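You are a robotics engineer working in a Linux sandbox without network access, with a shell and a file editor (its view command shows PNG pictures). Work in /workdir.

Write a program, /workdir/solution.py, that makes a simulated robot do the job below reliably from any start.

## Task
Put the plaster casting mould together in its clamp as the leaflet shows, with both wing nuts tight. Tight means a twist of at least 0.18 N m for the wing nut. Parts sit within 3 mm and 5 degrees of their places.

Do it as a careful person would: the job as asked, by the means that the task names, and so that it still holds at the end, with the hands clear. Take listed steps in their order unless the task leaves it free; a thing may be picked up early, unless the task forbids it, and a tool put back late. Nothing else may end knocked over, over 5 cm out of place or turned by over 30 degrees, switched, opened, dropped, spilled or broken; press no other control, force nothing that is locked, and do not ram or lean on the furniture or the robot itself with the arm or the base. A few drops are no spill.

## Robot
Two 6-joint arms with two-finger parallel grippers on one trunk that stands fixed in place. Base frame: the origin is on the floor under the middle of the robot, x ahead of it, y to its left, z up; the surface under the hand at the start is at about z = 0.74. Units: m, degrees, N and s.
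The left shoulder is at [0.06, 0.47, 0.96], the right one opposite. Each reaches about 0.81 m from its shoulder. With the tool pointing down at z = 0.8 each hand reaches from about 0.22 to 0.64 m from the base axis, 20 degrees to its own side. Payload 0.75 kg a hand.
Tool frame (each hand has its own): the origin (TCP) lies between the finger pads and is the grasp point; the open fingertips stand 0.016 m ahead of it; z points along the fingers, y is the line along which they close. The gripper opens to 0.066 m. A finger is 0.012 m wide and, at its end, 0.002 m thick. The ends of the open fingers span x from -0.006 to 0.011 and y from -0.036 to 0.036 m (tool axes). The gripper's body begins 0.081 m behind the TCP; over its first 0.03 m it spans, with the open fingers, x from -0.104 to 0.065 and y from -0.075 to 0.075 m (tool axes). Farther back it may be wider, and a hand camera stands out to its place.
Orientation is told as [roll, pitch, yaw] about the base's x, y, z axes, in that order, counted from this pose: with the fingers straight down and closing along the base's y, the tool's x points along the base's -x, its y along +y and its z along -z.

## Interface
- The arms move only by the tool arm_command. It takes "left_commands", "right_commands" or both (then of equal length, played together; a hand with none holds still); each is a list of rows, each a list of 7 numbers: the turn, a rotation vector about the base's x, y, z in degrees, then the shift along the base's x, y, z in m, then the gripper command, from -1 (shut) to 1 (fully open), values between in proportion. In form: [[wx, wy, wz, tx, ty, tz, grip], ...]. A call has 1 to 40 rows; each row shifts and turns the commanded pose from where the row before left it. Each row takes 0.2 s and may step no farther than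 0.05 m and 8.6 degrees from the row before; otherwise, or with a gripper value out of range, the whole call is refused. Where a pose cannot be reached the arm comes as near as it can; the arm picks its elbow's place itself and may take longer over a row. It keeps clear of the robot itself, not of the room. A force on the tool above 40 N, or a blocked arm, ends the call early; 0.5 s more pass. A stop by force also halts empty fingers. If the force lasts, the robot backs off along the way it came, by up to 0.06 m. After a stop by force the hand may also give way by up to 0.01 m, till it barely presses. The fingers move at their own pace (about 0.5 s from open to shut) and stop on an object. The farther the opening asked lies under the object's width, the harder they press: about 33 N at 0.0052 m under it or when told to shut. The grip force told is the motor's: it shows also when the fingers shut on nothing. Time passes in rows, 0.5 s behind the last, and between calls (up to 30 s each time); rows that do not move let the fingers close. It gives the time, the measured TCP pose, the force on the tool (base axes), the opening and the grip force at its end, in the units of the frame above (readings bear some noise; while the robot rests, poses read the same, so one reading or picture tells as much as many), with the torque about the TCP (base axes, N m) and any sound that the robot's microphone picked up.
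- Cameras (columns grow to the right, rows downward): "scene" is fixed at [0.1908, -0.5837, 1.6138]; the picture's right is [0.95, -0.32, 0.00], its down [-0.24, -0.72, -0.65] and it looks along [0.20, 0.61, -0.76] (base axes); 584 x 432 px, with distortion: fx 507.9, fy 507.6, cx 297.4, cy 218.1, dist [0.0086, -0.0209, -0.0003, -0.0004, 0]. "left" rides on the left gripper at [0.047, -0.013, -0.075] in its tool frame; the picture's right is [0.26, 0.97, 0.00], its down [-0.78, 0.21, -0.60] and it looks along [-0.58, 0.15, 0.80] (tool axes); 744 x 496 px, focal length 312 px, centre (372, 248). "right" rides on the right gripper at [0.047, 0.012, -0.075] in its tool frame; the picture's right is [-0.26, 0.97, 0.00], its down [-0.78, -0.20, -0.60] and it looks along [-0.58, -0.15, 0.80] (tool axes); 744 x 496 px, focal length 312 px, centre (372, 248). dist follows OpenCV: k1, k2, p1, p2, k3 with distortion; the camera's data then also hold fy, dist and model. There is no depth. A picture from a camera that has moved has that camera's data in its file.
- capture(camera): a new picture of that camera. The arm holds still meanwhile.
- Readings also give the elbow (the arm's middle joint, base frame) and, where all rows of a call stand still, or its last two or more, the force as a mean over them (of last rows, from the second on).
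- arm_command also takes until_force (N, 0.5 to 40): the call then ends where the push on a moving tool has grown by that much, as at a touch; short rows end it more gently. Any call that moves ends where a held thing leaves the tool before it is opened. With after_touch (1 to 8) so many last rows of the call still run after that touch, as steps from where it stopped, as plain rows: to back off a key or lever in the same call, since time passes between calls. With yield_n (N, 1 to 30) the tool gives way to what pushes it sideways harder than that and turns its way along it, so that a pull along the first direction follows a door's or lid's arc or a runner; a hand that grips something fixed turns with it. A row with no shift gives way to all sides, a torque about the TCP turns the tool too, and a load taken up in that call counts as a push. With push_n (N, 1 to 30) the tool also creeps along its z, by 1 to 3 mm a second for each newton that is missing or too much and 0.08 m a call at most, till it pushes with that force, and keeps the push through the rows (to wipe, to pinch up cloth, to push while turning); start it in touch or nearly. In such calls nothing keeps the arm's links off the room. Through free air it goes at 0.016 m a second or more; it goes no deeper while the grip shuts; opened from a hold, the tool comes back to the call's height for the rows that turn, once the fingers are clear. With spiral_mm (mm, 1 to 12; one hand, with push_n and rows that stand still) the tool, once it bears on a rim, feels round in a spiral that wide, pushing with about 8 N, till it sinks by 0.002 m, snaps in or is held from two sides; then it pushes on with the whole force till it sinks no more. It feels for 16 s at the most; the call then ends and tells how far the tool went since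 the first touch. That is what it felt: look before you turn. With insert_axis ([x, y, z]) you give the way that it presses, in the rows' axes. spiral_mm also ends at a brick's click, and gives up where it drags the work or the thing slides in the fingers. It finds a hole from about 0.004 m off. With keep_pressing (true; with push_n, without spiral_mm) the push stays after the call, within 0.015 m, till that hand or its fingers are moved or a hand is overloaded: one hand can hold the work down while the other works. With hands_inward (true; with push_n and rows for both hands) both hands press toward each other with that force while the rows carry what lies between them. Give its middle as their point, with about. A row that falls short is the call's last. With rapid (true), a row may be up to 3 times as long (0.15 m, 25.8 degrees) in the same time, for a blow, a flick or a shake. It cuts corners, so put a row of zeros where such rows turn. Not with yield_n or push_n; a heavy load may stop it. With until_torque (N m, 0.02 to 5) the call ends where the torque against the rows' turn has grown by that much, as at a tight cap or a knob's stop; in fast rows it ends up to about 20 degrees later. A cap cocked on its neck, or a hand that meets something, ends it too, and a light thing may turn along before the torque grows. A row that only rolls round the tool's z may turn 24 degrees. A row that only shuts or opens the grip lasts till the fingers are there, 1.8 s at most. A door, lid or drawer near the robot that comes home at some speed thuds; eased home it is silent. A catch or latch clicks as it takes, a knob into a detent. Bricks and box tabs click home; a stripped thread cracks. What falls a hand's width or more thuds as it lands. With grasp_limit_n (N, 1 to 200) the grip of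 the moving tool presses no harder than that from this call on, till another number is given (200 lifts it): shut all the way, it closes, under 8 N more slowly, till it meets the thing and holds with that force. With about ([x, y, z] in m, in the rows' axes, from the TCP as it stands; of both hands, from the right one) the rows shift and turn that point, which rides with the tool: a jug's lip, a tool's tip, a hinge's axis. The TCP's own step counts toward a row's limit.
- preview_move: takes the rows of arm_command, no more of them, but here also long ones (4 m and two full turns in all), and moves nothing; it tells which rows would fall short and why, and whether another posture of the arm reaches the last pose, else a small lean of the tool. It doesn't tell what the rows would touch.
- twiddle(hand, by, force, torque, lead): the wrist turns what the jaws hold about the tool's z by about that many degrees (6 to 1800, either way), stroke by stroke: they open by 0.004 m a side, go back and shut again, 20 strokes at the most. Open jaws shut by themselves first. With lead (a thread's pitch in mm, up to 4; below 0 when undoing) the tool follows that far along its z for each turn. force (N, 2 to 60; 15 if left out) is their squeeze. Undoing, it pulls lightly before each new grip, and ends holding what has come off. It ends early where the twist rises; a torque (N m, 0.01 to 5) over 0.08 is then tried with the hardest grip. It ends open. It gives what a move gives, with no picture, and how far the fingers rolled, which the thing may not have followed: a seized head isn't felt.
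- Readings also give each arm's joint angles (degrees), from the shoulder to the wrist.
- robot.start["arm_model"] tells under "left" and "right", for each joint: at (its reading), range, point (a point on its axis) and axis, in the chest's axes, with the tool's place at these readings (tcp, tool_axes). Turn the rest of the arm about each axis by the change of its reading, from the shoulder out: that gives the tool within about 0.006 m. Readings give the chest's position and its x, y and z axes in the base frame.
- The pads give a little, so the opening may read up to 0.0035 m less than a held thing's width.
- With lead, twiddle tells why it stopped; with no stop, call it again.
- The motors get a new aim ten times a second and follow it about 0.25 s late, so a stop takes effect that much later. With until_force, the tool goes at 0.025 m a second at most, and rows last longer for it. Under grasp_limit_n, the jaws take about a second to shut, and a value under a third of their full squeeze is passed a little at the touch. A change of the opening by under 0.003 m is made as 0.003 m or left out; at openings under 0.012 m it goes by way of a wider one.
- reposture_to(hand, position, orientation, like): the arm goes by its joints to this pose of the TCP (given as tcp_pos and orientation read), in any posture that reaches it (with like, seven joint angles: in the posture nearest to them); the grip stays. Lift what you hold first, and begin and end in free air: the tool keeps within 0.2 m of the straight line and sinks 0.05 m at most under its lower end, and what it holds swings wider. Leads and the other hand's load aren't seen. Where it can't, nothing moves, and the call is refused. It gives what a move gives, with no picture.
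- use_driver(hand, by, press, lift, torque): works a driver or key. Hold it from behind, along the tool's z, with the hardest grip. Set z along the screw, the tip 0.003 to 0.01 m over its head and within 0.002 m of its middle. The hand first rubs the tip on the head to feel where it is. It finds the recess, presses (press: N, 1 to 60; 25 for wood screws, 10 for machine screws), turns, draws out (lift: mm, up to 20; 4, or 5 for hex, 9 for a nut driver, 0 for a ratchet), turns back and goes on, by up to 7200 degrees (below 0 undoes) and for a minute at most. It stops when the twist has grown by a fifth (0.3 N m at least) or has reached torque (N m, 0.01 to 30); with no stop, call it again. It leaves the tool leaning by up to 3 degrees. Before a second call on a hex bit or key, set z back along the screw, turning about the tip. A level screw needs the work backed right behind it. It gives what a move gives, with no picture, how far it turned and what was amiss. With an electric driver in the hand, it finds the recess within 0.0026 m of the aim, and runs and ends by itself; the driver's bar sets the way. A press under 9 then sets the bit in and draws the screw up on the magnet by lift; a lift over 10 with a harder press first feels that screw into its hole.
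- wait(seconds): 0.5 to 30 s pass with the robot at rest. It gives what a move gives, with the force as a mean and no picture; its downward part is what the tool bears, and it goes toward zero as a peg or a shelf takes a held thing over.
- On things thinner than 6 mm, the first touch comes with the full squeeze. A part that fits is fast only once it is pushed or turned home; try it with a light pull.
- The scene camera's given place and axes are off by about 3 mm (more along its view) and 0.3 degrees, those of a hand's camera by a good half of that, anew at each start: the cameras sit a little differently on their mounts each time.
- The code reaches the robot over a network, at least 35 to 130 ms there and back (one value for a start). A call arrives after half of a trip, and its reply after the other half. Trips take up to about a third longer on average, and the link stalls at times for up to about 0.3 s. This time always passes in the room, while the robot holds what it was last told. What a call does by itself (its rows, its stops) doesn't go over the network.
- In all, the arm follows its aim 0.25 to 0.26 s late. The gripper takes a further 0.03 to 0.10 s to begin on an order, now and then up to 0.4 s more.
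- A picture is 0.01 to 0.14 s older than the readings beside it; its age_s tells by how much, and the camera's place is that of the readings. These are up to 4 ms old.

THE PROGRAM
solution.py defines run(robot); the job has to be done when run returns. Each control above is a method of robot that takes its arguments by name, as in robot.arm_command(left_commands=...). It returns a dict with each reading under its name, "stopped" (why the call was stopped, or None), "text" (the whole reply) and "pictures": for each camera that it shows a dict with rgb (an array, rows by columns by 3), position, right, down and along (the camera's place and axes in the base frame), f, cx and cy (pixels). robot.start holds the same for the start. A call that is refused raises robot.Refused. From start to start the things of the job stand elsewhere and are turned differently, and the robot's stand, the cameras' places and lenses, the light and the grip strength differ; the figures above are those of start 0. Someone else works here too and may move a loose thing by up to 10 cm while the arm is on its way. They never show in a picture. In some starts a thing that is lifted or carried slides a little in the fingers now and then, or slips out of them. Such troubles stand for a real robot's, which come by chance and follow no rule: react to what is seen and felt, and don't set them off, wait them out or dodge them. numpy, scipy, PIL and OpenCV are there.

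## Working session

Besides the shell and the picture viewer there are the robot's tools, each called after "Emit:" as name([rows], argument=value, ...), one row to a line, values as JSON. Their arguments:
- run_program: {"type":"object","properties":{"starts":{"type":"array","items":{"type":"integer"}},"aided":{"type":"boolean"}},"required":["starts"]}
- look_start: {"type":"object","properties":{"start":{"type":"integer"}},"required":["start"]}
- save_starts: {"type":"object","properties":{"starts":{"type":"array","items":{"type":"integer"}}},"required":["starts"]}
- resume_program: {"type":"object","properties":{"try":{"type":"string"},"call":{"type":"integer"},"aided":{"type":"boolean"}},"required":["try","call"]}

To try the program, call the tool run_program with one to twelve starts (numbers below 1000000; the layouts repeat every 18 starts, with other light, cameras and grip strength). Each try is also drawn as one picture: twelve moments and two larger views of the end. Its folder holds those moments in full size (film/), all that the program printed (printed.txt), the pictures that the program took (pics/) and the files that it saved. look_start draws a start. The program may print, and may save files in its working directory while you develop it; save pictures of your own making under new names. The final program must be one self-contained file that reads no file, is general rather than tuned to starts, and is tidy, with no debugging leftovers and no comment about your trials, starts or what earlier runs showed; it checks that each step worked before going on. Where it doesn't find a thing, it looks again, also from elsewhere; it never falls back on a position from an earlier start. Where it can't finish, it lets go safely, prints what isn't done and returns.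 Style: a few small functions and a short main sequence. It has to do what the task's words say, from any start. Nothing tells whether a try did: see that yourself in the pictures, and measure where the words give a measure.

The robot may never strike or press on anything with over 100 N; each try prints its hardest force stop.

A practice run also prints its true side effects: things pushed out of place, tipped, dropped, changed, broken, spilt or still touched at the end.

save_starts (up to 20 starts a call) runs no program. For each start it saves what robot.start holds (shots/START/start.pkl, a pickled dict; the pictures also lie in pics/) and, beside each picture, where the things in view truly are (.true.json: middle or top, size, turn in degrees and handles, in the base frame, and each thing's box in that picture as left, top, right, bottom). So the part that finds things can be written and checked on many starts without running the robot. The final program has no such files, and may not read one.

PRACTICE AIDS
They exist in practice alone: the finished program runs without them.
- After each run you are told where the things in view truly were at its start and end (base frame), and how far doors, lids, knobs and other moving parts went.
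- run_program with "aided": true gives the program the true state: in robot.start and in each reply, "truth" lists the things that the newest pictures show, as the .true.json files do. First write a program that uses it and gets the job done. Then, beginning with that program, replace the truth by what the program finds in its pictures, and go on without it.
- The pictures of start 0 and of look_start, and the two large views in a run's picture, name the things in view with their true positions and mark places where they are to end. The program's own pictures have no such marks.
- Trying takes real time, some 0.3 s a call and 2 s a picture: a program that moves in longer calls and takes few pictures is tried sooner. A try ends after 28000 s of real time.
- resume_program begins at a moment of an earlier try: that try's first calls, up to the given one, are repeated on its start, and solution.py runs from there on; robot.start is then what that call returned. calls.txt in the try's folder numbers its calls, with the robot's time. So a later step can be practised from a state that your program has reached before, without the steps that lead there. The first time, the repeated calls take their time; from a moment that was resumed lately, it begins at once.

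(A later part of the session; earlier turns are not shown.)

```bash
cd /workdir; cat src/p1_shapes.py; cat src/p5_plan.py
```

```text
"""Put the casting mould together in its clamp and tighten both wing nuts.

Models of the parts are fitted to the edges in the pictures. The same fit calibrates the arms,
so every pick and every placing is steered by what the hand's camera has just seen.
Lengths are in mm and angles in degrees; heights count from the table top.
"""
from collections import Counter, namedtuple
from contextlib import suppress
from functools import lru_cache
from itertools import chain, islice, product

import cv2
import numpy as np
from numpy.linalg import inv, norm
from scipy.spatial.transform import Rotation

TABLE_HEIGHT = 740
TABLE, PLASTER, PINE, TEAK, STEEL, SHADE, BLACK, ROOM = range(8)


class Trouble(Exception):
    """A step that could not be done."""


# ---------------------------------------------------------------- poses

def unit(v):
    return v / np.maximum(norm(v, axis=-1, keepdims=True), 1e-12)


def shift(x=0.0, y=0.0, z=0.0):
    T = np.eye(4)
    T[:3, 3] = x, y, z
    return T


def twist(v):
    """The pose for a shift and a rotation vector."""
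    T = shift(*v[:3])
    T[:3, :3] = cv2.Rodrigues(np.radians(v[3:]))[0]
    return T


def untwist(T):
    return np.r_[T[:3, 3], Rotation.from_matrix(T[:3, :3]).as_rotvec(degrees=True)]


def turn(axis, angle):
    return twist(np.eye(6)[3 + "xyz".index(axis)] * angle)


def bearing(v):
    return np.degrees(np.arctan2(v[1], v[0]))


def carry(T, points):
    return points @ T[:3, :3].T + T[:3, 3]


def upright(T):
    """The nearest pose that stands on the table."""
    return shift(*T[:2, 3]) @ turn("z", bearing([T[0, 0] + T[1, 1], T[1, 0] - T[0, 1]]))


def lever(points):
    """How points move under a small twist about the origin."""
    swing = np.radians(np.cross(np.eye(3), points[..., None, :])).swapaxes(-1, -2)
    return np.concatenate([np.broadcast_to(np.eye(3), swing.shape), swing], -1)


def adjoint(T):
    """Takes a small twist in the frame T to one about the origin."""
    R = T[:3, :3]
    return np.block([[R, -lever(T[:3, 3])[:, 3:] @ R], [np.zeros((3, 3)), R]])


DOWN = turn("y", 180)


# ---------------------------------------------------------------- shapes

class Block:
    """A convex solid between two polygons, less its holes."""

    def __init__(self, low, high, stuff=None, holes=()):
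        self.low, self.high = low, high = np.array(low, float), np.array(high, float)
        self.stuff, self.holes = stuff, holes
        caps = [np.cross(p, np.roll(p, -1, 0)).sum(0) for p in (low, high)]
        normals = unit(np.vstack([np.cross(np.roll(low, -1, 0) - low, high - low), *caps]))
        on = np.vstack([low, low[0], high[0]])
        self.normals = normals * np.sign(((on - (low + high).mean(0) / 2) * normals).sum(1))[:, None]
        self.offsets = (self.normals * on).sum(1)

    def gap(self, points):
        """Roughly how far points lie outside the solid."""
        outside = (points @ self.normals.T - self.offsets).max(-1)
        return np.max([outside] + [-hole.gap(points) for hole in self.holes], 0)

    def span(self, origin, rays, grow=0.0):
        """Where rays enter and leave the solid, and the normals there."""
        slope = rays @ self.normals.T
        slope[np.abs(slope) < 1e-9] = 1e-9
        t = (self.offsets + grow - self.normals @ origin) / slope
        enter, leave = np.where(slope < 0, t, -1e4), np.where(slope > 0, t, 1e4)
        return enter.max(1), leave.min(1), self.normals[enter.argmax(1)], self.normals[leave.argmin(1)]

    def edges(self, step):
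        """Rows of point, direction and, on a curved wall, the normals on either side."""
        k = len(self.low)
        pair = np.c_[self.normals[:k], np.roll(self.normals[:k], 1, 0)]
        curved = (pair[:, :3] * pair[:, 3:]).sum(1, keepdims=True) > 0.9
        start = np.vstack([self.low, self.high, self.low])
        along = np.vstack([np.roll(self.low, -1, 0), np.roll(self.high, -1, 0), self.high]) - start
        counts = np.maximum(1, np.round(norm(along, axis=1) / step)).astype(int)
        i = np.repeat(np.arange(3 * k), counts)
        share = np.concatenate([(np.arange(n) + 0.5) / n for n in counts])[:, None]
        return np.c_[start[i] + share * along[i], unit(along)[i], np.vstack([0 * pair, 0 * pair, pair * curved])[i]]


class Shape:
    """Blocks, with points along their edges. A block of no material only marks room to keep out of."""

    def __init__(self, *blocks, step=3.0):
        self.blocks, self.step = blocks, step
        rows = [(b, np.vstack([c.edges(step) for c in (b, *b.holes)])) for b in blocks if b.stuff is not None]
        self.edges = np.vstack([e[b.gap(e[:, :3]) < 0.03] for b, e in rows])
        self.points = self.edges[:, :3]
        self.centre = (self.points.min(0) + self.points.max(0)) / 2
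        self.radius = norm(self.points - self.centre, axis=1).max() + step
        (x0, y0, z0), (x1, y1, _) = self.points.min(0), self.points.max(0)
        self.sole = np.array(rect(x0, x1, y0, y1, z0))

    def gap(self, points):
        points = points[norm(points - self.centre, axis=1) < self.radius + 30]
        return min(block.gap(points).min(initial=30) for block in self.blocks)


def clearance(shape, T, other, other_T):
    """Roughly the least distance between two shapes, up to 30 mm."""
    if norm(carry(T, shape.centre) - carry(other_T, other.centre)) > shape.radius + other.radius + 30:
        return 30
    between = inv(T) @ other_T
    return min(shape.gap(carry(between, other.points)), other.gap(carry(inv(between), shape.points)))


def rect(x0, x1, y0, y1, z):
    return [[x1, y0, z], [x1, y1, z], [x0, y1, z], [x0, y0, z]]


def box(x0, x1, y0, y1, z0, z1, stuff=BLACK, holes=()):
    return Block(rect(x0, x1, y0, y1, z0), rect(x0, x1, y0, y1, z1), stuff, holes)


def square(a, b, z0, z1, stuff=None, holes=()):
    return Block(rect(-a, a, -a, a, z0), rect(-b, b, -b, b, z1), stuff, holes)


def cone(r0, r1, z0, z1, stuff=None, holes=(), x=0, y=0, n=32):
    a = np.arange(n) * 2 * np.pi / n
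    low, high = (np.c_[x + r * np.cos(a), y + r * np.sin(a), np.full(n, z)] for r, z in ((r0, z0), (r1, z1)))
    return Block(low, high, stuff, holes)


def mitred(inner, outer, z):
    return [(outer, outer, z), (-outer, outer, z), (-inner, inner, z), (inner, inner, z)]


BOARD_TOP, FOOT_FLOOR, SIDE_HEIGHT, RECESS, COLLAR_HEIGHT, BAR_HEIGHT = 18, 14, 70, 6, 22, 12
ROD_Y, ROD_TOP = 85, 145
CAVITY = cone(22, 31, 0, SIDE_HEIGHT)
WING = np.array([(9.8, 1), (14.4, 5.4), (19.6, 11.5), (19.4, 16.3), (18.5, 18.4), (15.8, 20.3), (10.8, 18.6), (7.1, 10.7)])
SHAPES = {
    "clamp": Shape(
        box(-78, 78, -115.2, 115.2, 0, 16.7, PINE),
        Block(rect(-78, 78, -115.2, 115.2, 16.7), rect(-76.7, 76.7, -113.9, 113.9, BOARD_TOP), PINE),
        square(67.7, 67.7, BOARD_TOP, 23.5, TEAK, [square(57, 57, BOARD_TOP, 22), square(57, 58.7, 22, 23.5)]),
        *[cone(3.6, 3.6, 24.8, ROD_TOP - 0.5, STEEL, y=y, n=24) for y in (ROD_Y, -ROD_Y)],
        *[cone(7.3, 7.3, BOARD_TOP, 24.8, STEEL, y=y, n=6) for y in (ROD_Y, -ROD_Y)], step=4),
    "leaflet": Shape(
        Block(rect(0, 2, -210, 210, 0), rect(148, 150, -210, 210, 257), PLASTER),
        Block(rect(0, 200, -210, 210, 0), rect(148, 200, -210, 210, 257)), step=10),
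    "foot": Shape(
        square(56, 56, 0, 19.8, PLASTER, [square(45.5, 45.5, FOOT_FLOOR, 18), square(45.5, 47.5, 18, 19.8)]),
        cone(20.8, 20.8, FOOT_FLOOR, 27, PLASTER), cone(20.8, 19, 27, 29, PLASTER)),
    "side": Shape(
        Block(mitred(15.56, 44.8, 0), mitred(21.83, 44.8, 68.9), PLASTER, [CAVITY]),
        Block(mitred(21.83, 44.8, 68.9), mitred(21.93, 43.8, SIDE_HEIGHT), PLASTER, [CAVITY])),
    "collar": Shape(square(56, 56, 0, COLLAR_HEIGHT, PLASTER, [
        square(47.5, 45.5, 0, 2), square(45.5, 45.5, 2, RECESS), cone(30, 34, RECESS, COLLAR_HEIGHT)])),
    "bar": Shape(box(-24.9, 24.9, -103, 103, 0, BAR_HEIGHT, TEAK, [
        cone(14.9, 14.9, 0, BAR_HEIGHT), *[cone(4.6, 4.6, 0, BAR_HEIGHT, y=y, n=16) for y in (ROD_Y, -ROD_Y)]])),
    "nut": Shape(
        cone(9.6, 7.6, 0, 10.6, SHADE, [cone(4.4, 4.4, 0, 10.6, n=16)], n=24),
        *[Block(*(np.c_[np.full(len(WING), x), s * WING[:, 0], WING[:, 1]] for x in (-1.8, 1.8)), SHADE)
          for s in (1, -1)], step=2),
}
TABLE_AND_TRUNK = [(Shape(box(-500, 1500, -1500, 1500, -50, 0, TABLE), box(-500, 178, -1500, 1500, 0, 140), step=1000), np.eye(4))]
FOREARM_SHAPE = Shape(box(0, 190, -22, 22, -15, 15), box(190, 320, -38, 38, -22, 22), step=8)
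FINGER = [(16.4, -1.6, 8.3, 0.2, 1.7), (-30, -17.7, 17.6, 4.5, 22), (-75, -29, 26.6, 8.7, 27)]


@lru_cache(None)
def fingers(width):
    """Both fingers in the tool's frame, from the tips back."""
    outlines = [[rect(x0, x1, s * (width / 2 + inner), s * (width / 2 + outer), z)
                 for z, x0, x1, inner, outer in FINGER] for s in (1, -1)]
    return Shape(*[Block(a, b, BLACK) for finger in outlines for a, b in zip(finger, finger[1:])])


@lru_cache(None)
def gripper(width, hand):
    """The fingers with the gripper's body, its cameras and the wrist."""
    camera = -12 if hand == "left" else 12
    return Shape(*fingers(width).blocks, box(-30, 25, -76, 76, -105, -75), box(-104, -35, -22, 22, -128, -82),
                 box(25, 62, camera - 11, camera + 11, -100, -66), cone(33, 33, -215, -105, n=8), step=6)


# ---------------------------------------------------------------- choosing grasps

BACK_OFF, REGRASP, DEAD_END, SHORTLIST = 45, 2.5, 40, 40
Pinch = namedtuple("Pinch", "place direction width opening cost slant lean past", defaults=(0, 0, 0, 0))
PINCHES = {
    "foot": [Pinch((0, 0, 15), a, 42, 62, past=5) for a in range(0, 180, 15)],
    "side": [Pinch((0, 37, z), 0, 16, 36, cost, slant=40, lean=20) for z, cost in ((53, 0), (58, 1.5))],
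    "collar": [Pinch(carry(turn("z", a), np.array([0, 43, 8.5])), a, 24, 44, slant=30) for a in range(0, 360, 90)],
    "bar": [Pinch((0, y, 3), 90, 50, 66, (y / 30) ** 2, slant=16) for y in range(-60, 61, 15)]
    + [Pinch((x, 0, 3), 90, 10, 24, cost=5, lean=20) for x in (-20, 20)],
    "nut": [Pinch((0, 0, 7), 0, 38, 58, slant=20, lean=15, past=5)]
    + [Pinch((0, 0, 2.5), a, 18, 52, cost=2, lean=10, past=7) for a in range(60, 121, 5)]
    + [Pinch((0, y, 10), 90, 4, 22, cost=3, slant=24, lean=10, past=5) for y in (-17, 17)],
    "lying nut": [Pinch((12, 0, 1), 0, 38, 52, slant=24, past=5)],
}


class Grasp:
    """The tool tilts about the line of the jaws. To reach far it may also slant or lean; the part then gives way."""

    def __init__(self, pinch, rest, flip, tilt, slant, lean):
        self.width, self.tilt, self.slant, self.lean = pinch.width, tilt, slant, lean
        self.opening = min(WIDEST, round(pinch.opening + (abs(slant) + abs(lean)) * (pinch.width > 10) / 2))
        x, y, z = pinch.place
        z = max(z, min(z, 2.5) + self.opening / 2 * abs(np.sin(np.radians(lean)))) + 5.5 * abs(np.sin(np.radians(tilt)))
        self.at = inv(rest) @ shift(x, y, z) @ turn("z", pinch.direction + flip)
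        self.firm = slant == 0 and abs(lean) <= 5 and pinch.width > 5
        self.awkward = (max(0, abs(tilt) - 30) / 8) ** 2 + pinch.cost  # What it costs more to seat a part so.
        self.cost = pinch.cost + (tilt / 30) ** 2 + abs(slant) / 4 + abs(lean) / 3
        self.past = pinch.past * np.sin(np.radians(tilt))  # Tilted fingers reach past the middle of a round part.
        self.pose = self.skewed(1)

    def skewed(self, share):
        return (self.at @ turn("z", share * self.slant) @ shift(x=-self.past)
                @ turn("x", share * self.lean) @ turn("y", self.tilt) @ DOWN @ shift(*-TIP))


@lru_cache(None)
def grasps(kind):
    rest = FALLEN["nut"][0] if kind == "lying nut" else np.eye(4)
    return [Grasp(pinch, rest, *angles) for pinch in PINCHES[kind] for angles in product(
        (0, 180), range(-55, 56, 5), np.unique(np.linspace(-pinch.slant, pinch.slant, 9)), range(-pinch.lean, pinch.lean + 1, 5))]


class Target:
    """Where a part may go, the cost of going there, and how high above it a part that misses would land."""

    def __init__(self, local, cost, step=None, base=None):
        self.local, self.cost, self.step, self.base = local, cost, step, base
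        self.rim, self.outward, self.wall = (step.rim, step.outward, step.wall) if step else (0, 0, 0)

    def pose(self, height=0, outward=0):
        return shift(z=height) @ (self.base.pose() if self.base else np.eye(4)) @ self.local @ shift(y=outward)

    def above(self):
        return self.pose(self.rim + 16, 2 * self.outward)

    def entrance(self):
        return self.pose(self.wall + 14, 4 * self.outward) if self.wall else self.above()

    def opening(self, width):
        """How far the fingers open to let go here; a part that leans needs room to right itself."""
        return min(WIDEST, round(width + 12 + 2 * np.degrees(np.arccos(min(1, self.local[2, 2])))))


def strain(arm, tools, above, wary=1):
    """What it costs an arm to work at these tool poses and at those above them; infinite if it can't."""
    q = arm.aim(tools)
    stretch = np.maximum(*(norm(wrist(arm.hand, T), axis=-1) for T in (tools, above)))
    fine = (stretch < REACH - 2) & ((q > LIMITS[0]) & (q < LIMITS[1])).all(-1)
    cost = wary * (np.maximum(0, stretch - 575) / 20) ** 2 + (q[..., 3] / 90) ** 2 + (q[..., 5] / 130) ** 4 + (20 / q[..., 4]) ** 2
    return np.where(fine, cost, np.inf)


def take_costs(arm, poses, grasp):
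    return strain(arm, poses @ grasp, shift(z=20) @ poses @ grasp)


def put_costs(arm, targets, tools):
    """For each target and each of these grasps, the cost of putting the part there; it may turn a little in the hand."""
    poses, above = (np.array(column)[:, None] @ tools for column in zip(*((t.pose(), t.above()) for t in targets)))
    return strain(arm, poses, above, wary=3) + [[t.cost] for t in targets]


def fits(cell, arm, thing, T, opening):
    """Whether the opened hand has room at T and on its way there."""
    obstacles = cell.obstacles(but=[thing]) + TABLE_AND_TRUNK
    return all(clearance(*body, *obstacle) > cell.margin for back in (5, BACK_OFF)
               for body in arm.body(T @ shift(z=-back), opening) for obstacle in obstacles)


def can_take(cell, arm, thing, grasp):
    return (clearance(gripper(grasp.opening - 5, arm.hand), grasp.pose, thing.shape, np.eye(4)) > -0.1
            and fits(cell, arm, thing, thing.pose() @ grasp.pose, grasp.opening))


def cheapest(table, allowed, count=1):
    """The indices of the lowest finite entries of a table that are allowed."""
    order = np.argsort(table, None)[:min(15 * SHORTLIST, np.isfinite(table).sum())]
    return list(islice((i for i in zip(*np.unravel_index(order, table.shape)) if allowed(*i)), count))


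def free_spots(cell, thing, seats):
    """Targets on the table; the best are those from which a part can be taken to a seat with a new grasp."""
    firm = [g for g in grasps(thing.kind) if g.firm]
    table = np.array([put_costs(arm, seats, np.array([g.pose for g in firm])) + [g.cost + g.awkward for g in firm]
                      + thing.failures[arm] for arm in cell.arms])
    endings = cheapest(table, lambda a, s, g: fits(
        cell, cell.arms[a], thing, seats[s].pose() @ firm[g].pose, seats[s].opening(firm[g].width)), SHORTLIST)
    poses = np.array([shift(x, y) @ turn("z", yaw) @ shift(*-thing.shape.centre[:2]) for x in range(320, 620, 55)
                      for y in range(-400, 401, 50) for yaw in range(0, SYMMETRY[thing.kind], 30)])
    onward = np.min([np.full(len(poses), DEAD_END)] + [
        table[a, s, g] + take_costs(cell.arms[a], poses, firm[g].pose) for a, s, g in endings], 0)
    obstacles = cell.obstacles(but=[thing])
    return [Target(T, REGRASP + thing.regrasps + cost) for T, cost in zip(poses, onward)
            if carry(T, thing.shape.sole)[:, 0].min() > 280
            and all(clearance(thing.shape, T, *obstacle) >= 30 for obstacle in obstacles)]


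def best_target(cell, arm, thing, tool, width, targets):
    """The cheapest target for a part in this grasp, with its cost."""
    table = put_costs(arm, targets, tool[None])[:, 0] if targets else np.zeros(0)
    for (t,) in cheapest(table, lambda t: fits(cell, arm, thing, targets[t].pose() @ tool, targets[t].opening(width))):
        return table[t], targets[t]
    return np.inf, None


Move = namedtuple("Move", "cost thing arm grasp targets", defaults=(np.inf, None, None, None, None))


def discourage(move):
    """Make moves like one that has failed dearer."""
    move.thing.failures[move.arm] += 1
    for grasp in grasps(move.thing.kind):
        grasp.cost += grasp.width == move.grasp.width and abs(grasp.tilt - move.grasp.tilt) <= 10


def access(cell, thing):
    """The least cost of taking a part at all."""
    options = grasps(thing.kind)
    table = np.array([take_costs(arm, thing.pose(), np.array([g.pose for g in options])) + [g.cost for g in options]
                      for arm in cell.arms])
    return min([np.inf] + [table[i] for i in cheapest(table, lambda a, g: can_take(cell, cell.arms[a], thing, options[g]))])


def best_move(cell, thing, targets):
    """The cheapest way to take a part to one of the targets."""
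    best, seating = Move(), any(t.step for t in targets)
    usable = [g for g in grasps("lying " * bool(tipped(thing.pose())) + thing.kind) if g.firm or not seating]
    tools = np.array([g.pose for g in usable])
    for arm in cell.arms if targets else ():
        taking = take_costs(arm, thing.pose(), tools) + [g.cost + seating * g.awkward for g in usable] + thing.failures[arm]
        least = taking + (put_costs(arm, targets, tools).min(0) if seating else min(t.cost for t in targets))
        for (g,) in cheapest(least, lambda g: can_take(cell, arm, thing, usable[g]), SHORTLIST):
            if least[g] < best.cost:
                cost = taking[g] + best_target(cell, arm, thing, tools[g], usable[g].width, targets)[0]
                best = Move(cost, thing, arm, usable[g], targets) if cost < best.cost else best
    return best


def plan(cell, things, seats):
    """The best next move of one of the things: to a seat, or to a spot where it can be grasped better; if any."""
    for cell.margin in (5, 3, 1):
        moves = [best_move(cell, thing, seats) for thing in things]
        if min(move.cost for move in moves) > REGRASP + 2:
            moves += [best_move(cell, thing, free_spots(cell, thing, seats)) for thing in things]
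        best = min(moves, key=lambda move: move.cost)
        if best.cost < DEAD_END:
            return best
    return None
```

```bash
cd /workdir; cat src/p6z_tipped.py; cat build.py; cat dev/full.py; cat dev/tail.py; cat dev/e32.py; cat dev/t25.py; cat dev/ev.py
```

```text
# ---------------------------------------------------------------- parts that have fallen awkwardly

PRESS, HOVER, HANDY = 11, 4, 5
Stroke = namedtuple("Stroke", "cost arm path opening", defaults=(np.inf, None, None, None))


def stroke(cell, thing, T, options):
    """Of several strokes at a part that lies at T, the cheapest that an arm has the reach and the room for."""
    def allowed(a, k):
        arm, (_, _, path, opening) = cell.arms[a], options[k]
        return (all(clearance(fingers(opening), path[0] @ shift(z=-back), thing.shape, T) > 1 for back in (0, 22))
                and all(fits(cell, arm, thing, tool, opening) for tool in path))

    paths = np.array([option.path for option in options])
    table = np.array([take_costs(arm, paths, np.eye(4)).mean(1) + [option.cost for option in options] for arm in cell.arms])
    for a, k in cheapest(table, allowed):
        return options[k]._replace(cost=table[a, k], arm=cell.arms[a])
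    return Stroke()


def raising(cell, side, T):
    """How to set one open fingertip on a lying side, close to its sole, with the other one lower and beyond it."""
    on_back = T[2, 1] < 0
    edge = shift(y=44.8 if on_back else 15.6)
    standing = T @ edge @ turn("x", 90 if on_back else -95) @ inv(edge)
    if abs(T[2, 1]) < 0.98 or any(clearance(side.shape, standing, *body) < 10 for body in cell.obstacles(but=[side])):
        return Stroke()
    x, y, z = carry(T, np.array([0, 22.8 if on_back else 44.8, 5]))
    options = []
    for slope, lean, flip in product((19, 26), range(-40, 41, 10), (1, -1)):
        opening = min(WIDEST, round((19 if on_back else 23) / np.sin(np.radians(slope))))
        tool = (shift(x, y, z + HOVER + 4 * abs(np.sin(np.radians(lean)))) @ turn("z", bearing(T[:3, 2])) @ turn("y", -slope)
                @ turn("x", lean) @ turn("z", 90 * flip) @ DOWN @ shift(y=flip * (opening / 2 + 1)) @ shift(*-TIP))
        options.append(Stroke((slope - 19) / 2 + (lean / 20) ** 2, None, [tool, tool @ shift(z=-30)], opening))
    return stroke(cell, side, T, options)


def roll_up(cell, side, best):
    """Stand up a side, which is too big to grasp when it lies: a fingertip presses on it and, as it shuts, rolls it over its edge."""
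    arm, tool = best.arm, inv(side.pose()) @ best.path[0]
    arm.opening = best.opening
    if close_in(cell, arm, side, tool):
        hovering, T = arm.command, side.pose() @ tool
        ahead = -unit(side.pose()[:3, 2] * [1, 1, 0])
        arm.press(shift(z=-HOVER) @ T, ahead * max(0, 20 * abs(T[2, 1]) - 6) - [0, 0, PRESS])
        arm.grip(0)
        arm.send(arm.rows(hovering, 0.15))
    arm.follow([arm.aim(arm.within_reach(arm.tool.pose() @ shift(z=-back))) for back in (15, 30, 50, 70)], 0.2)


def pushes(cell, thing):
    """Ways of fingertips that push a part along the table into free room, each with the pose in which it leaves the part."""
    T, obstacles = thing.pose(), cell.obstacles(but=[thing])
    middle = thing.middle()
    under = shift(*middle[:2]) @ turn("z", bearing(T[:3, 2 if tipped(T) else 0]))
    points = carry(inv(under) @ T, thing.shape.points)
    half, room = points.max(0), min(12, *(clearance(thing.shape, T, *obstacle) - 1 for obstacle in obstacles))
    for face, share, skew in product(range(4), (-0.7, -0.35, 0, 0.35, 0.7), (-20, 0, 20)):
        contact = turn("z", 90 * face) @ shift(half[face % 2] + 4, share * half[1 - face % 2], points[:, 2].min() + 8)
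        point, push = contact[:3, 3], -(contact @ turn("z", skew))[:3, 0]
        step = twist(10 * np.r_[push, 0, 0, np.degrees(np.cross(point, push)[2]) / (0.5 * half[:2] @ half[:2])])
        way, at = [np.r_[carry(under @ contact, np.array([18, 0, 0])), 0], np.r_[carry(under, point), 0]], under
        for k in range(1, 13):
            at = at @ step
            way.append(np.r_[carry(at, point), k * bearing(step[:, 0])])
            end = at @ inv(under) @ T
            if at[0, 3] < min(310, middle[0]) or any(clearance(thing.shape, end, *body) < room for body in obstacles):
                break
            if k % 2:
                yield np.array(way), end


def sweeping(cell, thing, way):
    """The stroke that takes the shut fingertips along a way, given as rows of a point and a turn."""
    heading = bearing(way[0, :3] - SHOULDER[cell.nearest_arm(way[0, :3]).hand])
    return stroke(cell, thing, thing.pose(), [Stroke((tilt / 30) ** 2, None, [
        shift(x, y, z) @ turn("z", heading) @ turn("y", -tilt) @ turn("z", roll + turned) @ DOWN @ shift(*-TIP)
        for x, y, z, turned in way], 0) for tilt in range(0, 56, 11) for roll in (0, -90, 90, 180)])


def toppling(cell, side):
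    """The push that lays a side on its two ridges if it is balanced on one mitre."""
    T = side.pose()
    if not 0.6 < T[2, 1] < 0.8:
        return Stroke()
    top, outward = carry(T, np.array([np.sign(T[2, 0]) * 25, 44.8, 35])), unit(T[:3, 1] * [1, 1, 0])
    return sweeping(cell, side, np.array([np.r_[top + outward * way, 0] for way in (18, 0, -15, -30)]))


def shoving(cell, thing, now):
    """The push after which a part is clearly easier to raise or to take than now, if any."""
    def hardship(T):
        astray = 30 + norm(spots - carry(T, thing.shape.centre)[:2], axis=1).min(initial=300) / 10
        return min(astray, raising(cell, thing, T).cost) if thing.kind == "side" and tipped(T) else astray

    spots = np.array([spot.local[:2, 3] for spot in spots_for(cell, thing)]).reshape(-1, 2)
    now = min(now, hardship(thing.pose()))
    ranked = sorted(((hardship(end) + len(way) / 8, way) for way, end in pushes(cell, thing)), key=lambda option: option[0])
    strokes = (sweeping(cell, thing, way) for cost, way in ranked if cost < now - 1)
    return next((s for s in strokes if s.arm), Stroke())


def shove(cell, thing, best):
    arm, path = best.arm, inv(thing.pose()) @ best.path
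    arm.opening = 0
    if close_in(cell, arm, thing, path[0]):
        path = thing.pose() @ path
        arm.follow([arm.aim(T) for T in path], 0.15)
        thing.put(shift(*(path[-1] - path[1])[:2, 3] * 0.8) @ thing.pose(), FIRM)
        arm.slide(path[-2])
    back_off(arm)


def rescue(cell, thing):
    """Make a part that can't be taken to its place as it lies easier to take; gives whether there was a way."""
    cell.margin = 3
    if thing.kind == "nut" and tipped(thing.pose()) and raise_nut(cell, thing):
        return True
    rolling = pushing = Stroke()
    if thing.kind == "side" and tipped(thing.pose()):
        rolling, pushing = raising(cell, thing, thing.pose()), toppling(cell, thing)
    if rolling.cost > HANDY and not pushing.arm:
        pushing = shoving(cell, thing, rolling.cost)
    if not (pushing.arm or rolling.arm):
        return False
    try:
        shove(cell, thing, pushing) if pushing.arm else roll_up(cell, thing, rolling)
    except Trouble as trouble:
        print(f"Trying again, since {trouble}.")
    thing.lose()
    cell.find([thing])
    return True


def raise_nut(cell, nut):
    """Take a nut by its wing tips and turn it upright, or lay it where that can be done; gives whether there was a way."""
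    spots = spots_for(cell, nut)
    targets = [Target(spot.local @ shift(z=9.6 * abs(np.sin(np.radians(lean)))) @ turn("y", lean), spot.cost / 4 + abs(lean) / 10)
               for spot in spots for lean in range(-30, 31, 15)]
    poses = np.array([spot.local @ turn("z", flip) @ FALLEN["nut"][0] for spot in spots for flip in (0, 180)])
    turning = [g for g in grasps("lying nut") if g.firm and g.pose[2, 2] < -0.2]
    table = np.array([[take_costs(arm, poses, g.pose) + g.cost for g in turning] for arm in cell.arms])
    targets += [Target(poses[p], 15 + table[a, g, p]) for a, g, p in cheapest(
        table, lambda a, g, p: fits(cell, cell.arms[a], nut, poses[p] @ turning[g].pose, WIDEST), SHORTLIST)]
    move = best_move(cell, nut, targets)
    if move.arm:
        carry_out(cell, move)
    return bool(move.arm)
import sys,glob
parts=[open(f).read() for f in sorted(glob.glob('/workdir/src/p*.py'))]
RESUME="""
def run(robot):
    c=start_cell(robot,'/workdir/runs/%s/mark_%s.pkl',%s)
    for a in c.arms:
        a.read(robot.start); a.command=a.linkage.q; a.in_step=False
    try:
        try: assemble(c); fasten(c); print('The mould is together.')
        except Trouble as e: print('Stopped:',e)
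    except Exception: print(traceback.format_exc())
    mark('end'); say('real %%.0f cpu %%.0f' %% (time.time() - DBG['t0'], time.process_time())); print(' '*2500)
"""
def piece(a):
    if a[0]=='@': r,n=a[1:].split(':'); return RESUME%(r,n,n)
    if '=' in a: return '\n'+a+'\n'
    return open('/workdir/dev/'+a).read()
if len(sys.argv)>1: parts+=[open('/workdir/dev/tail.py').read()]+[piece(a) for a in sys.argv[1:]]
src=''.join(parts); compile(src,'solution.py','exec'); open('/workdir/solution.py','w').write(src); print(src.count('\n'),'lines')
_run = run
trace(Cell, '__init__', lambda o, n, t, c, r: DBG.update(cell=c))
trace(Cell, 'survey', lambda o, n, t, c: mark('surveyed'))
trace(Spanner, 'run_down', lambda o, n, t, s: mark('down'))
def run(robot):
    try: _run(Spy(robot))
    except Exception: print(traceback.format_exc())
    mark('end'); say('real %.0f cpu %.0f' % (time.time() - DBG['t0'], time.process_time()))
_run2 = run
def run(robot):
    _run2(robot); print(' ' * 2500)

# ======== development only
import pickle, time, os, sys, traceback
np.set_printoptions(linewidth=200, suppress=True, precision=1)
DBG = dict(n=0, calls=0, cell=None, t0=time.time(), truth=None)
def frames_of(c): return c.things + [f for a in c.arms for f in (a.linkage, a.tool, a.fingers, a.camera)] + [c.scene]
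def snapshot(c):
    F = frames_of(c); ix = lambda f: None if f is None else F.index(f)
    enc = lambda v: ('frame', ix(v)) if isinstance(v, Frame) else ('step', v.name) if isinstance(v, Step) else v
    keep = lambda o, skip: {k: enc(v) for k, v in vars(o).items() if k not in skip and k != 'failures'}
    return dict(mean=c.belief.mean.copy(), cov=c.belief.cov.copy(), frames=[keep(f, ('belief', 'shape')) for f in F],
                arms=[keep(a, ('robot', 'reply', 'view')) for a in c.arms])
def restore(c, s):
    F = frames_of(c); dec = lambda v: F[v[1]] if isinstance(v, tuple) and len(v) == 2 and isinstance(v[0], str) and v[0] == 'frame' else next(x for x in STEPS if v[1].startswith(x.name)) if isinstance(v, tuple) and len(v) == 2 and isinstance(v[0], str) and v[0] == 'step' else v
    c.belief.mean, c.belief.cov = s['mean'].copy(), s['cov'].copy()
    for o, d in list(zip(F, s['frames'])) + list(zip(c.arms, s['arms'])): vars(o).update({k: dec(v) for k, v in d.items()})
    for a in c.arms: a.fingers.shape = fingers(round(a.width, 1))
def say(*a): print('[%d %.0fs]' % (DBG['calls'], DBG.get('time', 0)), *a, flush=True)
def mark(name):
    pickle.dump(snapshot(DBG['cell']), open('mark_%d.pkl' % DBG['calls'], 'wb')); say('MARK', name)
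class Spy:
    def __init__(s, r): s.r, s.start, s.Refused = r, r.start, getattr(r, 'Refused', Exception)
    def __getattr__(s, name):
        def call(**k):
            DBG['calls'] += 1; out = getattr(s.r, name)(**k)
            if 'time_s' in out: DBG['time'] = out['time_s']
            if out.get('truth'): DBG['truth'] = out['truth']
            if name == 'capture': DBG['pic'] = out['pictures'][k['camera']]
            else:
                if out.get('stopped'): say('STOPPED', out['stopped'])
                for l in out['text'].split('\n'):
                    if any(w in l.lower() for w in ('sound', 'short', 'heard')): say('TEXT', l[:200])
            return out
        return call
_look = Cell.look
def look_dbg(self, arm=None, seek=()):
    before = snapshot(self); t = time.process_time()
    pre = arm and arm.camera.pose()
    view = _look(self, arm, seek); DBG['n'] += 1
    pickle.dump(dict(pic=DBG['pic'], before=before, after=snapshot(self), hand=arm and arm.hand, seek=list(seek), truth=DBG['truth']), open('look_%03d.pkl' % DBG['n'], 'wb'))
    say('look', DBG['n'], arm.hand if arm else 'scene', ' '.join('%s%s' % (t.kind[:2], '?' if t.lost else '') + ('%.0f' % (t.score * 100) if t.score is not None else '') for t in self.things if t.score is not None or t.lost),
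        '' if not arm else 'jump %s' % untwist(inv(pre) @ arm.camera.pose()), '%.1fs' % (time.process_time() - t))
    return view
Cell.look = look_dbg
def start_cell(robot, resume=None, calls=0):
    robot = Spy(robot); DBG['calls'] = calls
    if resume: robot.start = pickle.load(open('/workdir/shots/0/start.pkl', 'rb'))
    c = DBG['cell'] = Cell(robot)
    if resume:
        restore(c, pickle.load(open(resume, 'rb')))
        for a in c.arms: a.reply = robot.r.start
    return c
def trace(owner, name, show):
    f = owner[name] if isinstance(owner, dict) else getattr(owner, name)
    def g(*a, **k):
        c0 = DBG['calls']; t = time.process_time(); out = f(*a, **k)
        try: msg = show(out, DBG['calls'] - c0, time.process_time() - t, *a, **k)
        except Exception as e: msg = 'trace error %r' % e
        if msg: say(msg)
        return out
    if isinstance(owner, dict): owner[name] = g
    else: setattr(owner, name, g)
def gdesc(g): return 't%d s%d l%d w%d' % (g.tilt, g.slant, g.lean, g.width)
G_ = globals()
trace(G_, 'plan', lambda m, n, t, *a: 'NO PLAN' if not m else 'PLAN %s at %s %s %s cost %.1f %s margin %d %.1fs' % (m.thing.kind, m.thing.middle(), m.arm.hand, gdesc(m.grasp), m.cost, 'seat' if m.targets[0].step else 'SPOT', a[0].margin, t))
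trace(G_, 'pick', lambda ok, n, t, c, m: 'PICK %s %s %s w %.1f' % (m.thing.kind, m.arm.hand, gdesc(m.grasp), m.arm.width) + (' in hand %s score %.2f' % (untwist(m.thing.local() @ m.grasp.pose), m.thing.score or -1)))
trace(Arm, 'settle', lambda o, n, t, a, goal, pts, tol: '  settle %d calls miss %s max %.1f q %s' % (n, (a.miss(goal, pts) / LEVEL).mean(0), norm(a.miss(goal, pts), axis=1).max(), a.linkage.q.round()))
def held(ok, n, t, c, a, watched=False, poses=()):
    th = a.load; T = DBG.get('target'); tr = [np.array(x['centre']) * 1000 - [0, 0, 740] - th.middle() for x in DBG['truth'] or [] if th.kind in x['name']]
    return '  held w %.1f sc %s %s' % (a.width, th.score, untwist(th.local() @ DOWN)) + (' off %s rot %s' % (offsets(th, T.pose()).mean(0), untwist(th.pose() @ inv(T.pose()))[3:]) if T else '') + (' err %s' % -min(tr, key=norm) if tr else '')
trace(G_, 'check_hold', held)
def truth_of(*names): return [(round(x['centre'][2] * 1000 - 740), x['yaw'], x['tilt']) for x in DBG['truth'] or [] if any(n in x['name'] for n in names)]
trace(Spanner, '__init__', lambda o, n, t, s, c, nut: 'SPANNER %s %s tilt %d gap %.2f' % (nut.seat.name, s.arm.hand, s.tilt, s.gap()))
trace(Spanner, 'release', lambda o, n, t, s, met: 'REL met %.0f gap %.2f yaw %.0f %s' % (met, s.gap(), bearing(s.nut.local()[:, 0]) % 180, truth_of('nut', 'bar')))
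trace(Spanner, 'roll_to', lambda o, n, t, s, *a, **k: s.arm.width < 40 and 'roll %.0f T %.2f w %.1f lag %s' % (s.roll(), s.torque(), s.arm.width, (s.arm.command - s.arm.linkage.q).round(1)))
def truth_near(th):
    m=th.middle(); L=[x for x in DBG['truth'] or [] if th.kind in x['name']]
    if not L: return None
    x=min(L,key=lambda x:norm(np.array(x['centre'][:2])*1000-m[:2]))
    return (np.array(x['centre'])*1000-[0,0,740]).round().tolist(), x['yaw'], x['tilt']
def lie(c,th):
    P=th.pose(); m=th.middle(); S=SHOULDER[c.nearest_arm(m).hand]
    return '%s%s at %s %s r %.0f dir %.0f'%(th.kind,' LOST'*bool(th.lost),m.round(),'up' if not tipped(P) else 'back' if P[2,1]<0 else 'ridge',norm((m-S)[:2]),(bearing(-P[:3,2] if tipped(P) else P[:3,1])-bearing(m-S))%360)
_rescue=rescue
def rescue(c,th):
    say('RESCUE',lie(c,th)); ok=_rescue(c,th); say('RESCUED',ok,'' if th.anchor is None else lie(c,th)); mark('rescued'); return ok
trace(G_,'roll_up',lambda o,n,t,c,th,b:'ROLL %s cost %.1f opening %d tool z %s'%(b.arm.hand,b.cost,b.opening,(b.path[0][:3,2]*100).round()))
trace(G_,'shove',lambda o,n,t,c,th,b:'SHOVE %s cost %.1f %s -> %s tilt %.0f'%(b.arm.hand,b.cost,carry(b.path[0],TIP).round(),carry(b.path[-1],TIP).round(),np.degrees(np.arccos(min(1,-b.path[0][2,2])))))
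trace(G_,'shoving',lambda o,n,t,c,th,now:'shoving now %.1f %.0fs'%(now,t))
_place = place
def place(cell, arm, target):
    DBG['target'] = target; th = arm.load; say('PLACE', th.kind, target.step.name if target.step else 'spot', untwist(target.local), 'cost %.1f' % target.cost); _place(cell, arm, target)
    if arm.load: say('RETARGET'); return
    say('PLACED', th.kind, 'off', untwist(inv(target.pose()) @ th.pose()), 'score %.2f' % (th.score or -1), 'UNSEATED' * bool(target.step and not th.seat)); mark('placed'); DBG['target'] = None
_send0 = Arm.send
def send_dbg(self, rows, **o):
    cmd = self.command.copy(); ok = _send0(self, rows, **o)
    if not ok and not self.reply['stopped'] and 'push_n' not in o: say('TEXT astray', cmd, self.linkage.q, np.array(self.reply[self.hand + '_joint angles']), len(rows))
    return ok
Arm.send = send_dbg
trace(G_, 'confirm', lambda o, n, t, c, th, views=(): (n or not th.seat) and 'TEXT confirm %s %d calls -> %s' % (th.kind, n, th.seat.name if th.seat else 'lost' if th.lost else 'loose'))

TOT = dict(l=1984, r=1844); LAST = {}
def totals(c, arm):
    c.robot.capture(camera=arm.hand); bar = [x for x in DBG['truth'] if 'bar' in x['name']]
    for x in DBG['truth']:
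        if 'nut' in x['name']:
            s = 'l' if x['centre'][1] > c.clamp.pose()[1, 3] / 1000 else 'r'
            if s in LAST: TOT[s] += (LAST[s] - x['yaw'] + 90) % 360 - 90
            LAST[s] = x['yaw']
    return 'L %d R %d tilt %s' % (TOT['l'], TOT['r'], [x['tilt'] for x in bar])
def go(c, nut, target, limit=0.9, step=5, back=False):
    s = Spanner(c, nut); a = s.arm; k = nut.seat.name[0]; totals(c, a); sign = -1 if back else 1
    for stroke_ in range(6):
        met = s.engage(); s.roll_to(met - 12 if not back else met - 2 * BACKLASH + 12)
        a.slide(shift(z=-4) @ a.tool.pose()); a.grip(0); P0 = carry(a.tool.pose(), PIVOT[0]); r0 = roll = s.roll()
        say('GRIP', k, 'w %.1f T %.2f' % (a.width, s.torque()), totals(c, a)); done = False
        while -170 < roll < 155:
            roll += sign * (step if sign * (target - TOT[k]) < 50 else 20)
            a.send(a.rows(np.r_[a.command[:5], SIGNS[a.hand][5] * roll], 1)); walk = carry(a.tool.pose(), PIVOT[0]) - P0
            say('CURVE %s roll %.0f T %.2f w %.1f walk %s' % (k, s.roll(), s.torque(), a.width, walk), totals(c, a))
            done = abs(s.torque()) > limit or sign * (TOT[k] - target) >= 0
            if done or a.width < 12 or a.reply['stopped'] or walk[2] > 3.5: break
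        a.send(a.rows(np.r_[a.command[:5], a.linkage.q[5]], 1)); a.grip(24); s.release(r0)
        if done: return
def fasten(c):
    left, right = (seated(c, step) for step in STEPS[-2:])
    for target in (2130, 2175, 2200, 2230, 2260):
        go(c, right, target); go(c, left, target)
    go(c, right, TOT['r'] - 30, back=True, limit=1.2); go(c, left, TOT['l'] - 30, back=True, limit=1.2)
    return True
# total true rotation of both nuts, stroke by stroke in the tightening
import sys,glob,pickle,re,numpy as np
for d in sorted(sum((glob.glob('/workdir/runs/%03d_start%s'%(int(a.split('.')[0]),(a.split('.')+['*'])[1])) for a in sys.argv[1:]),[])):
    L=open(d+'/printed.txt').read().split('\n'); tot={}; last={}; out=[]; on=False; Ts=[]; n=None; k=0
    for l in L:
        m=re.match(r'\[(\d+) \d+s\] +(.*)',l)
        if not m: continue
        t=m[2]
        if t.startswith('look'): n=int(t.split()[1])
        if t.startswith('SPANNER'):
            on=True; k+=1; side=t.split()[1][0]
            if k>2: out.append('| '+side.upper())
        if t.startswith('roll'): Ts.append((float(t.split()[3]),float(t.split()[5])))
        if on and t.startswith(('SPANNER','REL')):
            tr=[x for x in pickle.load(open(d+'/look_%03d.pkl'%n,'rb'))['truth'] or []]; bar=[x for x in tr if 'bar' in x['name']]
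            for x in tr:
                if 'nut' in x['name'] and bar:
                    s='l' if x['centre'][1]>bar[0]['centre'][1] else 'r'
                    if s in last: dd=(last[s]-x['yaw']+40)%360-40; tot[s]=tot.get(s,0)+dd
                    last[s]=x['yaw']
            if t.startswith('REL'):
                if k>2 and Ts: out.append('%d+%d=%d(%.2f%s)'%(tot.get('l',0),tot.get('r',0),tot.get('l',0)+tot.get('r',0),max(x[0] for x in Ts),'P' if Ts[-1][1]>26 else ''))
            Ts=[]
    if on: print(d[-12:],' '.join(out),'\n')
import sys,glob,re
# compact events per run: ev.py RUN[.START]
r=sys.argv[1].split('.')
for d in sorted(glob.glob('/workdir/runs/%03d_start%s'%(int(r[0]),r[1] if len(r)>1 else '*'))):
    try: L=open(d+'/printed.txt').read().split('\n')
    except OSError: continue
    out=[]; hs=[]; rel=0; last=''
    for l in L:
        m=re.match(r'\[(\d+) (\d+)s\] +(.*)',l)
        if not m:
            if l.strip() and not l.strip().startswith(('~','^')): out.append('\n  !! '+l.strip()[:150]+'\n ')
            continue
        t=re.sub(r'\s+',' ',m[3]).replace('[ ','[').replace(' ]',']')
        if t.startswith('look'): last=t.split()[1]
        elif t.startswith('PICK'): p=t.split(); hs=[]; out.append('| %s#%s %s %s %s'%(m[1],last,p[1],p[2][0],'/'.join(x for x in p[3:7] if x not in('s0','l0'))))
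        elif t.startswith('held'):
            o=re.search(r'off \[(.*?)\]',t)
            if o: hs.append('%.0f'%float(o[1].split()[2]))
        elif t.startswith('PLACED'): out.append('(%s)%s'%(','.join(hs[2:]),' UNSEATED'*('UNSEATED' in t))); hs=[]
        elif t.startswith('PLACE'): out.append('*' if 'spot' in t else ''); hs=[]
        elif t.startswith('STOPPED') and 'left the tool' not in t: out.append('[%s STOP %s]'%(m[1],re.sub(r'STOPPED stopped in row \d+ |; the comm.*|the |\(.*?\)','',t)[:60]))
        elif t.startswith('TEXT'): out.append('[%s %s]'%(m[1],t[5:70]))
        elif t.startswith('SPANNER'): p=t.split(); out.append('| %s %s-nut %s t%s g%s:'%(m[1],p[1][0],p[4][0],p[6],p[8]))
        elif t.startswith('REL'): out.append(t.split()[4][:-1])
        elif t.split()[0] in ('DROP','RESCUE','RESCUED','ROLL','SHOVE','NO'): out.append('\n     %s#%s %s'%(m[1],last,t))
        elif t.startswith('MARK surv'): out.append('survey %s'%m[1])
        elif t.startswith('real'): out.append(t)
    print('==',d.split('/')[-1],' '.join(x for x in out if x))
```

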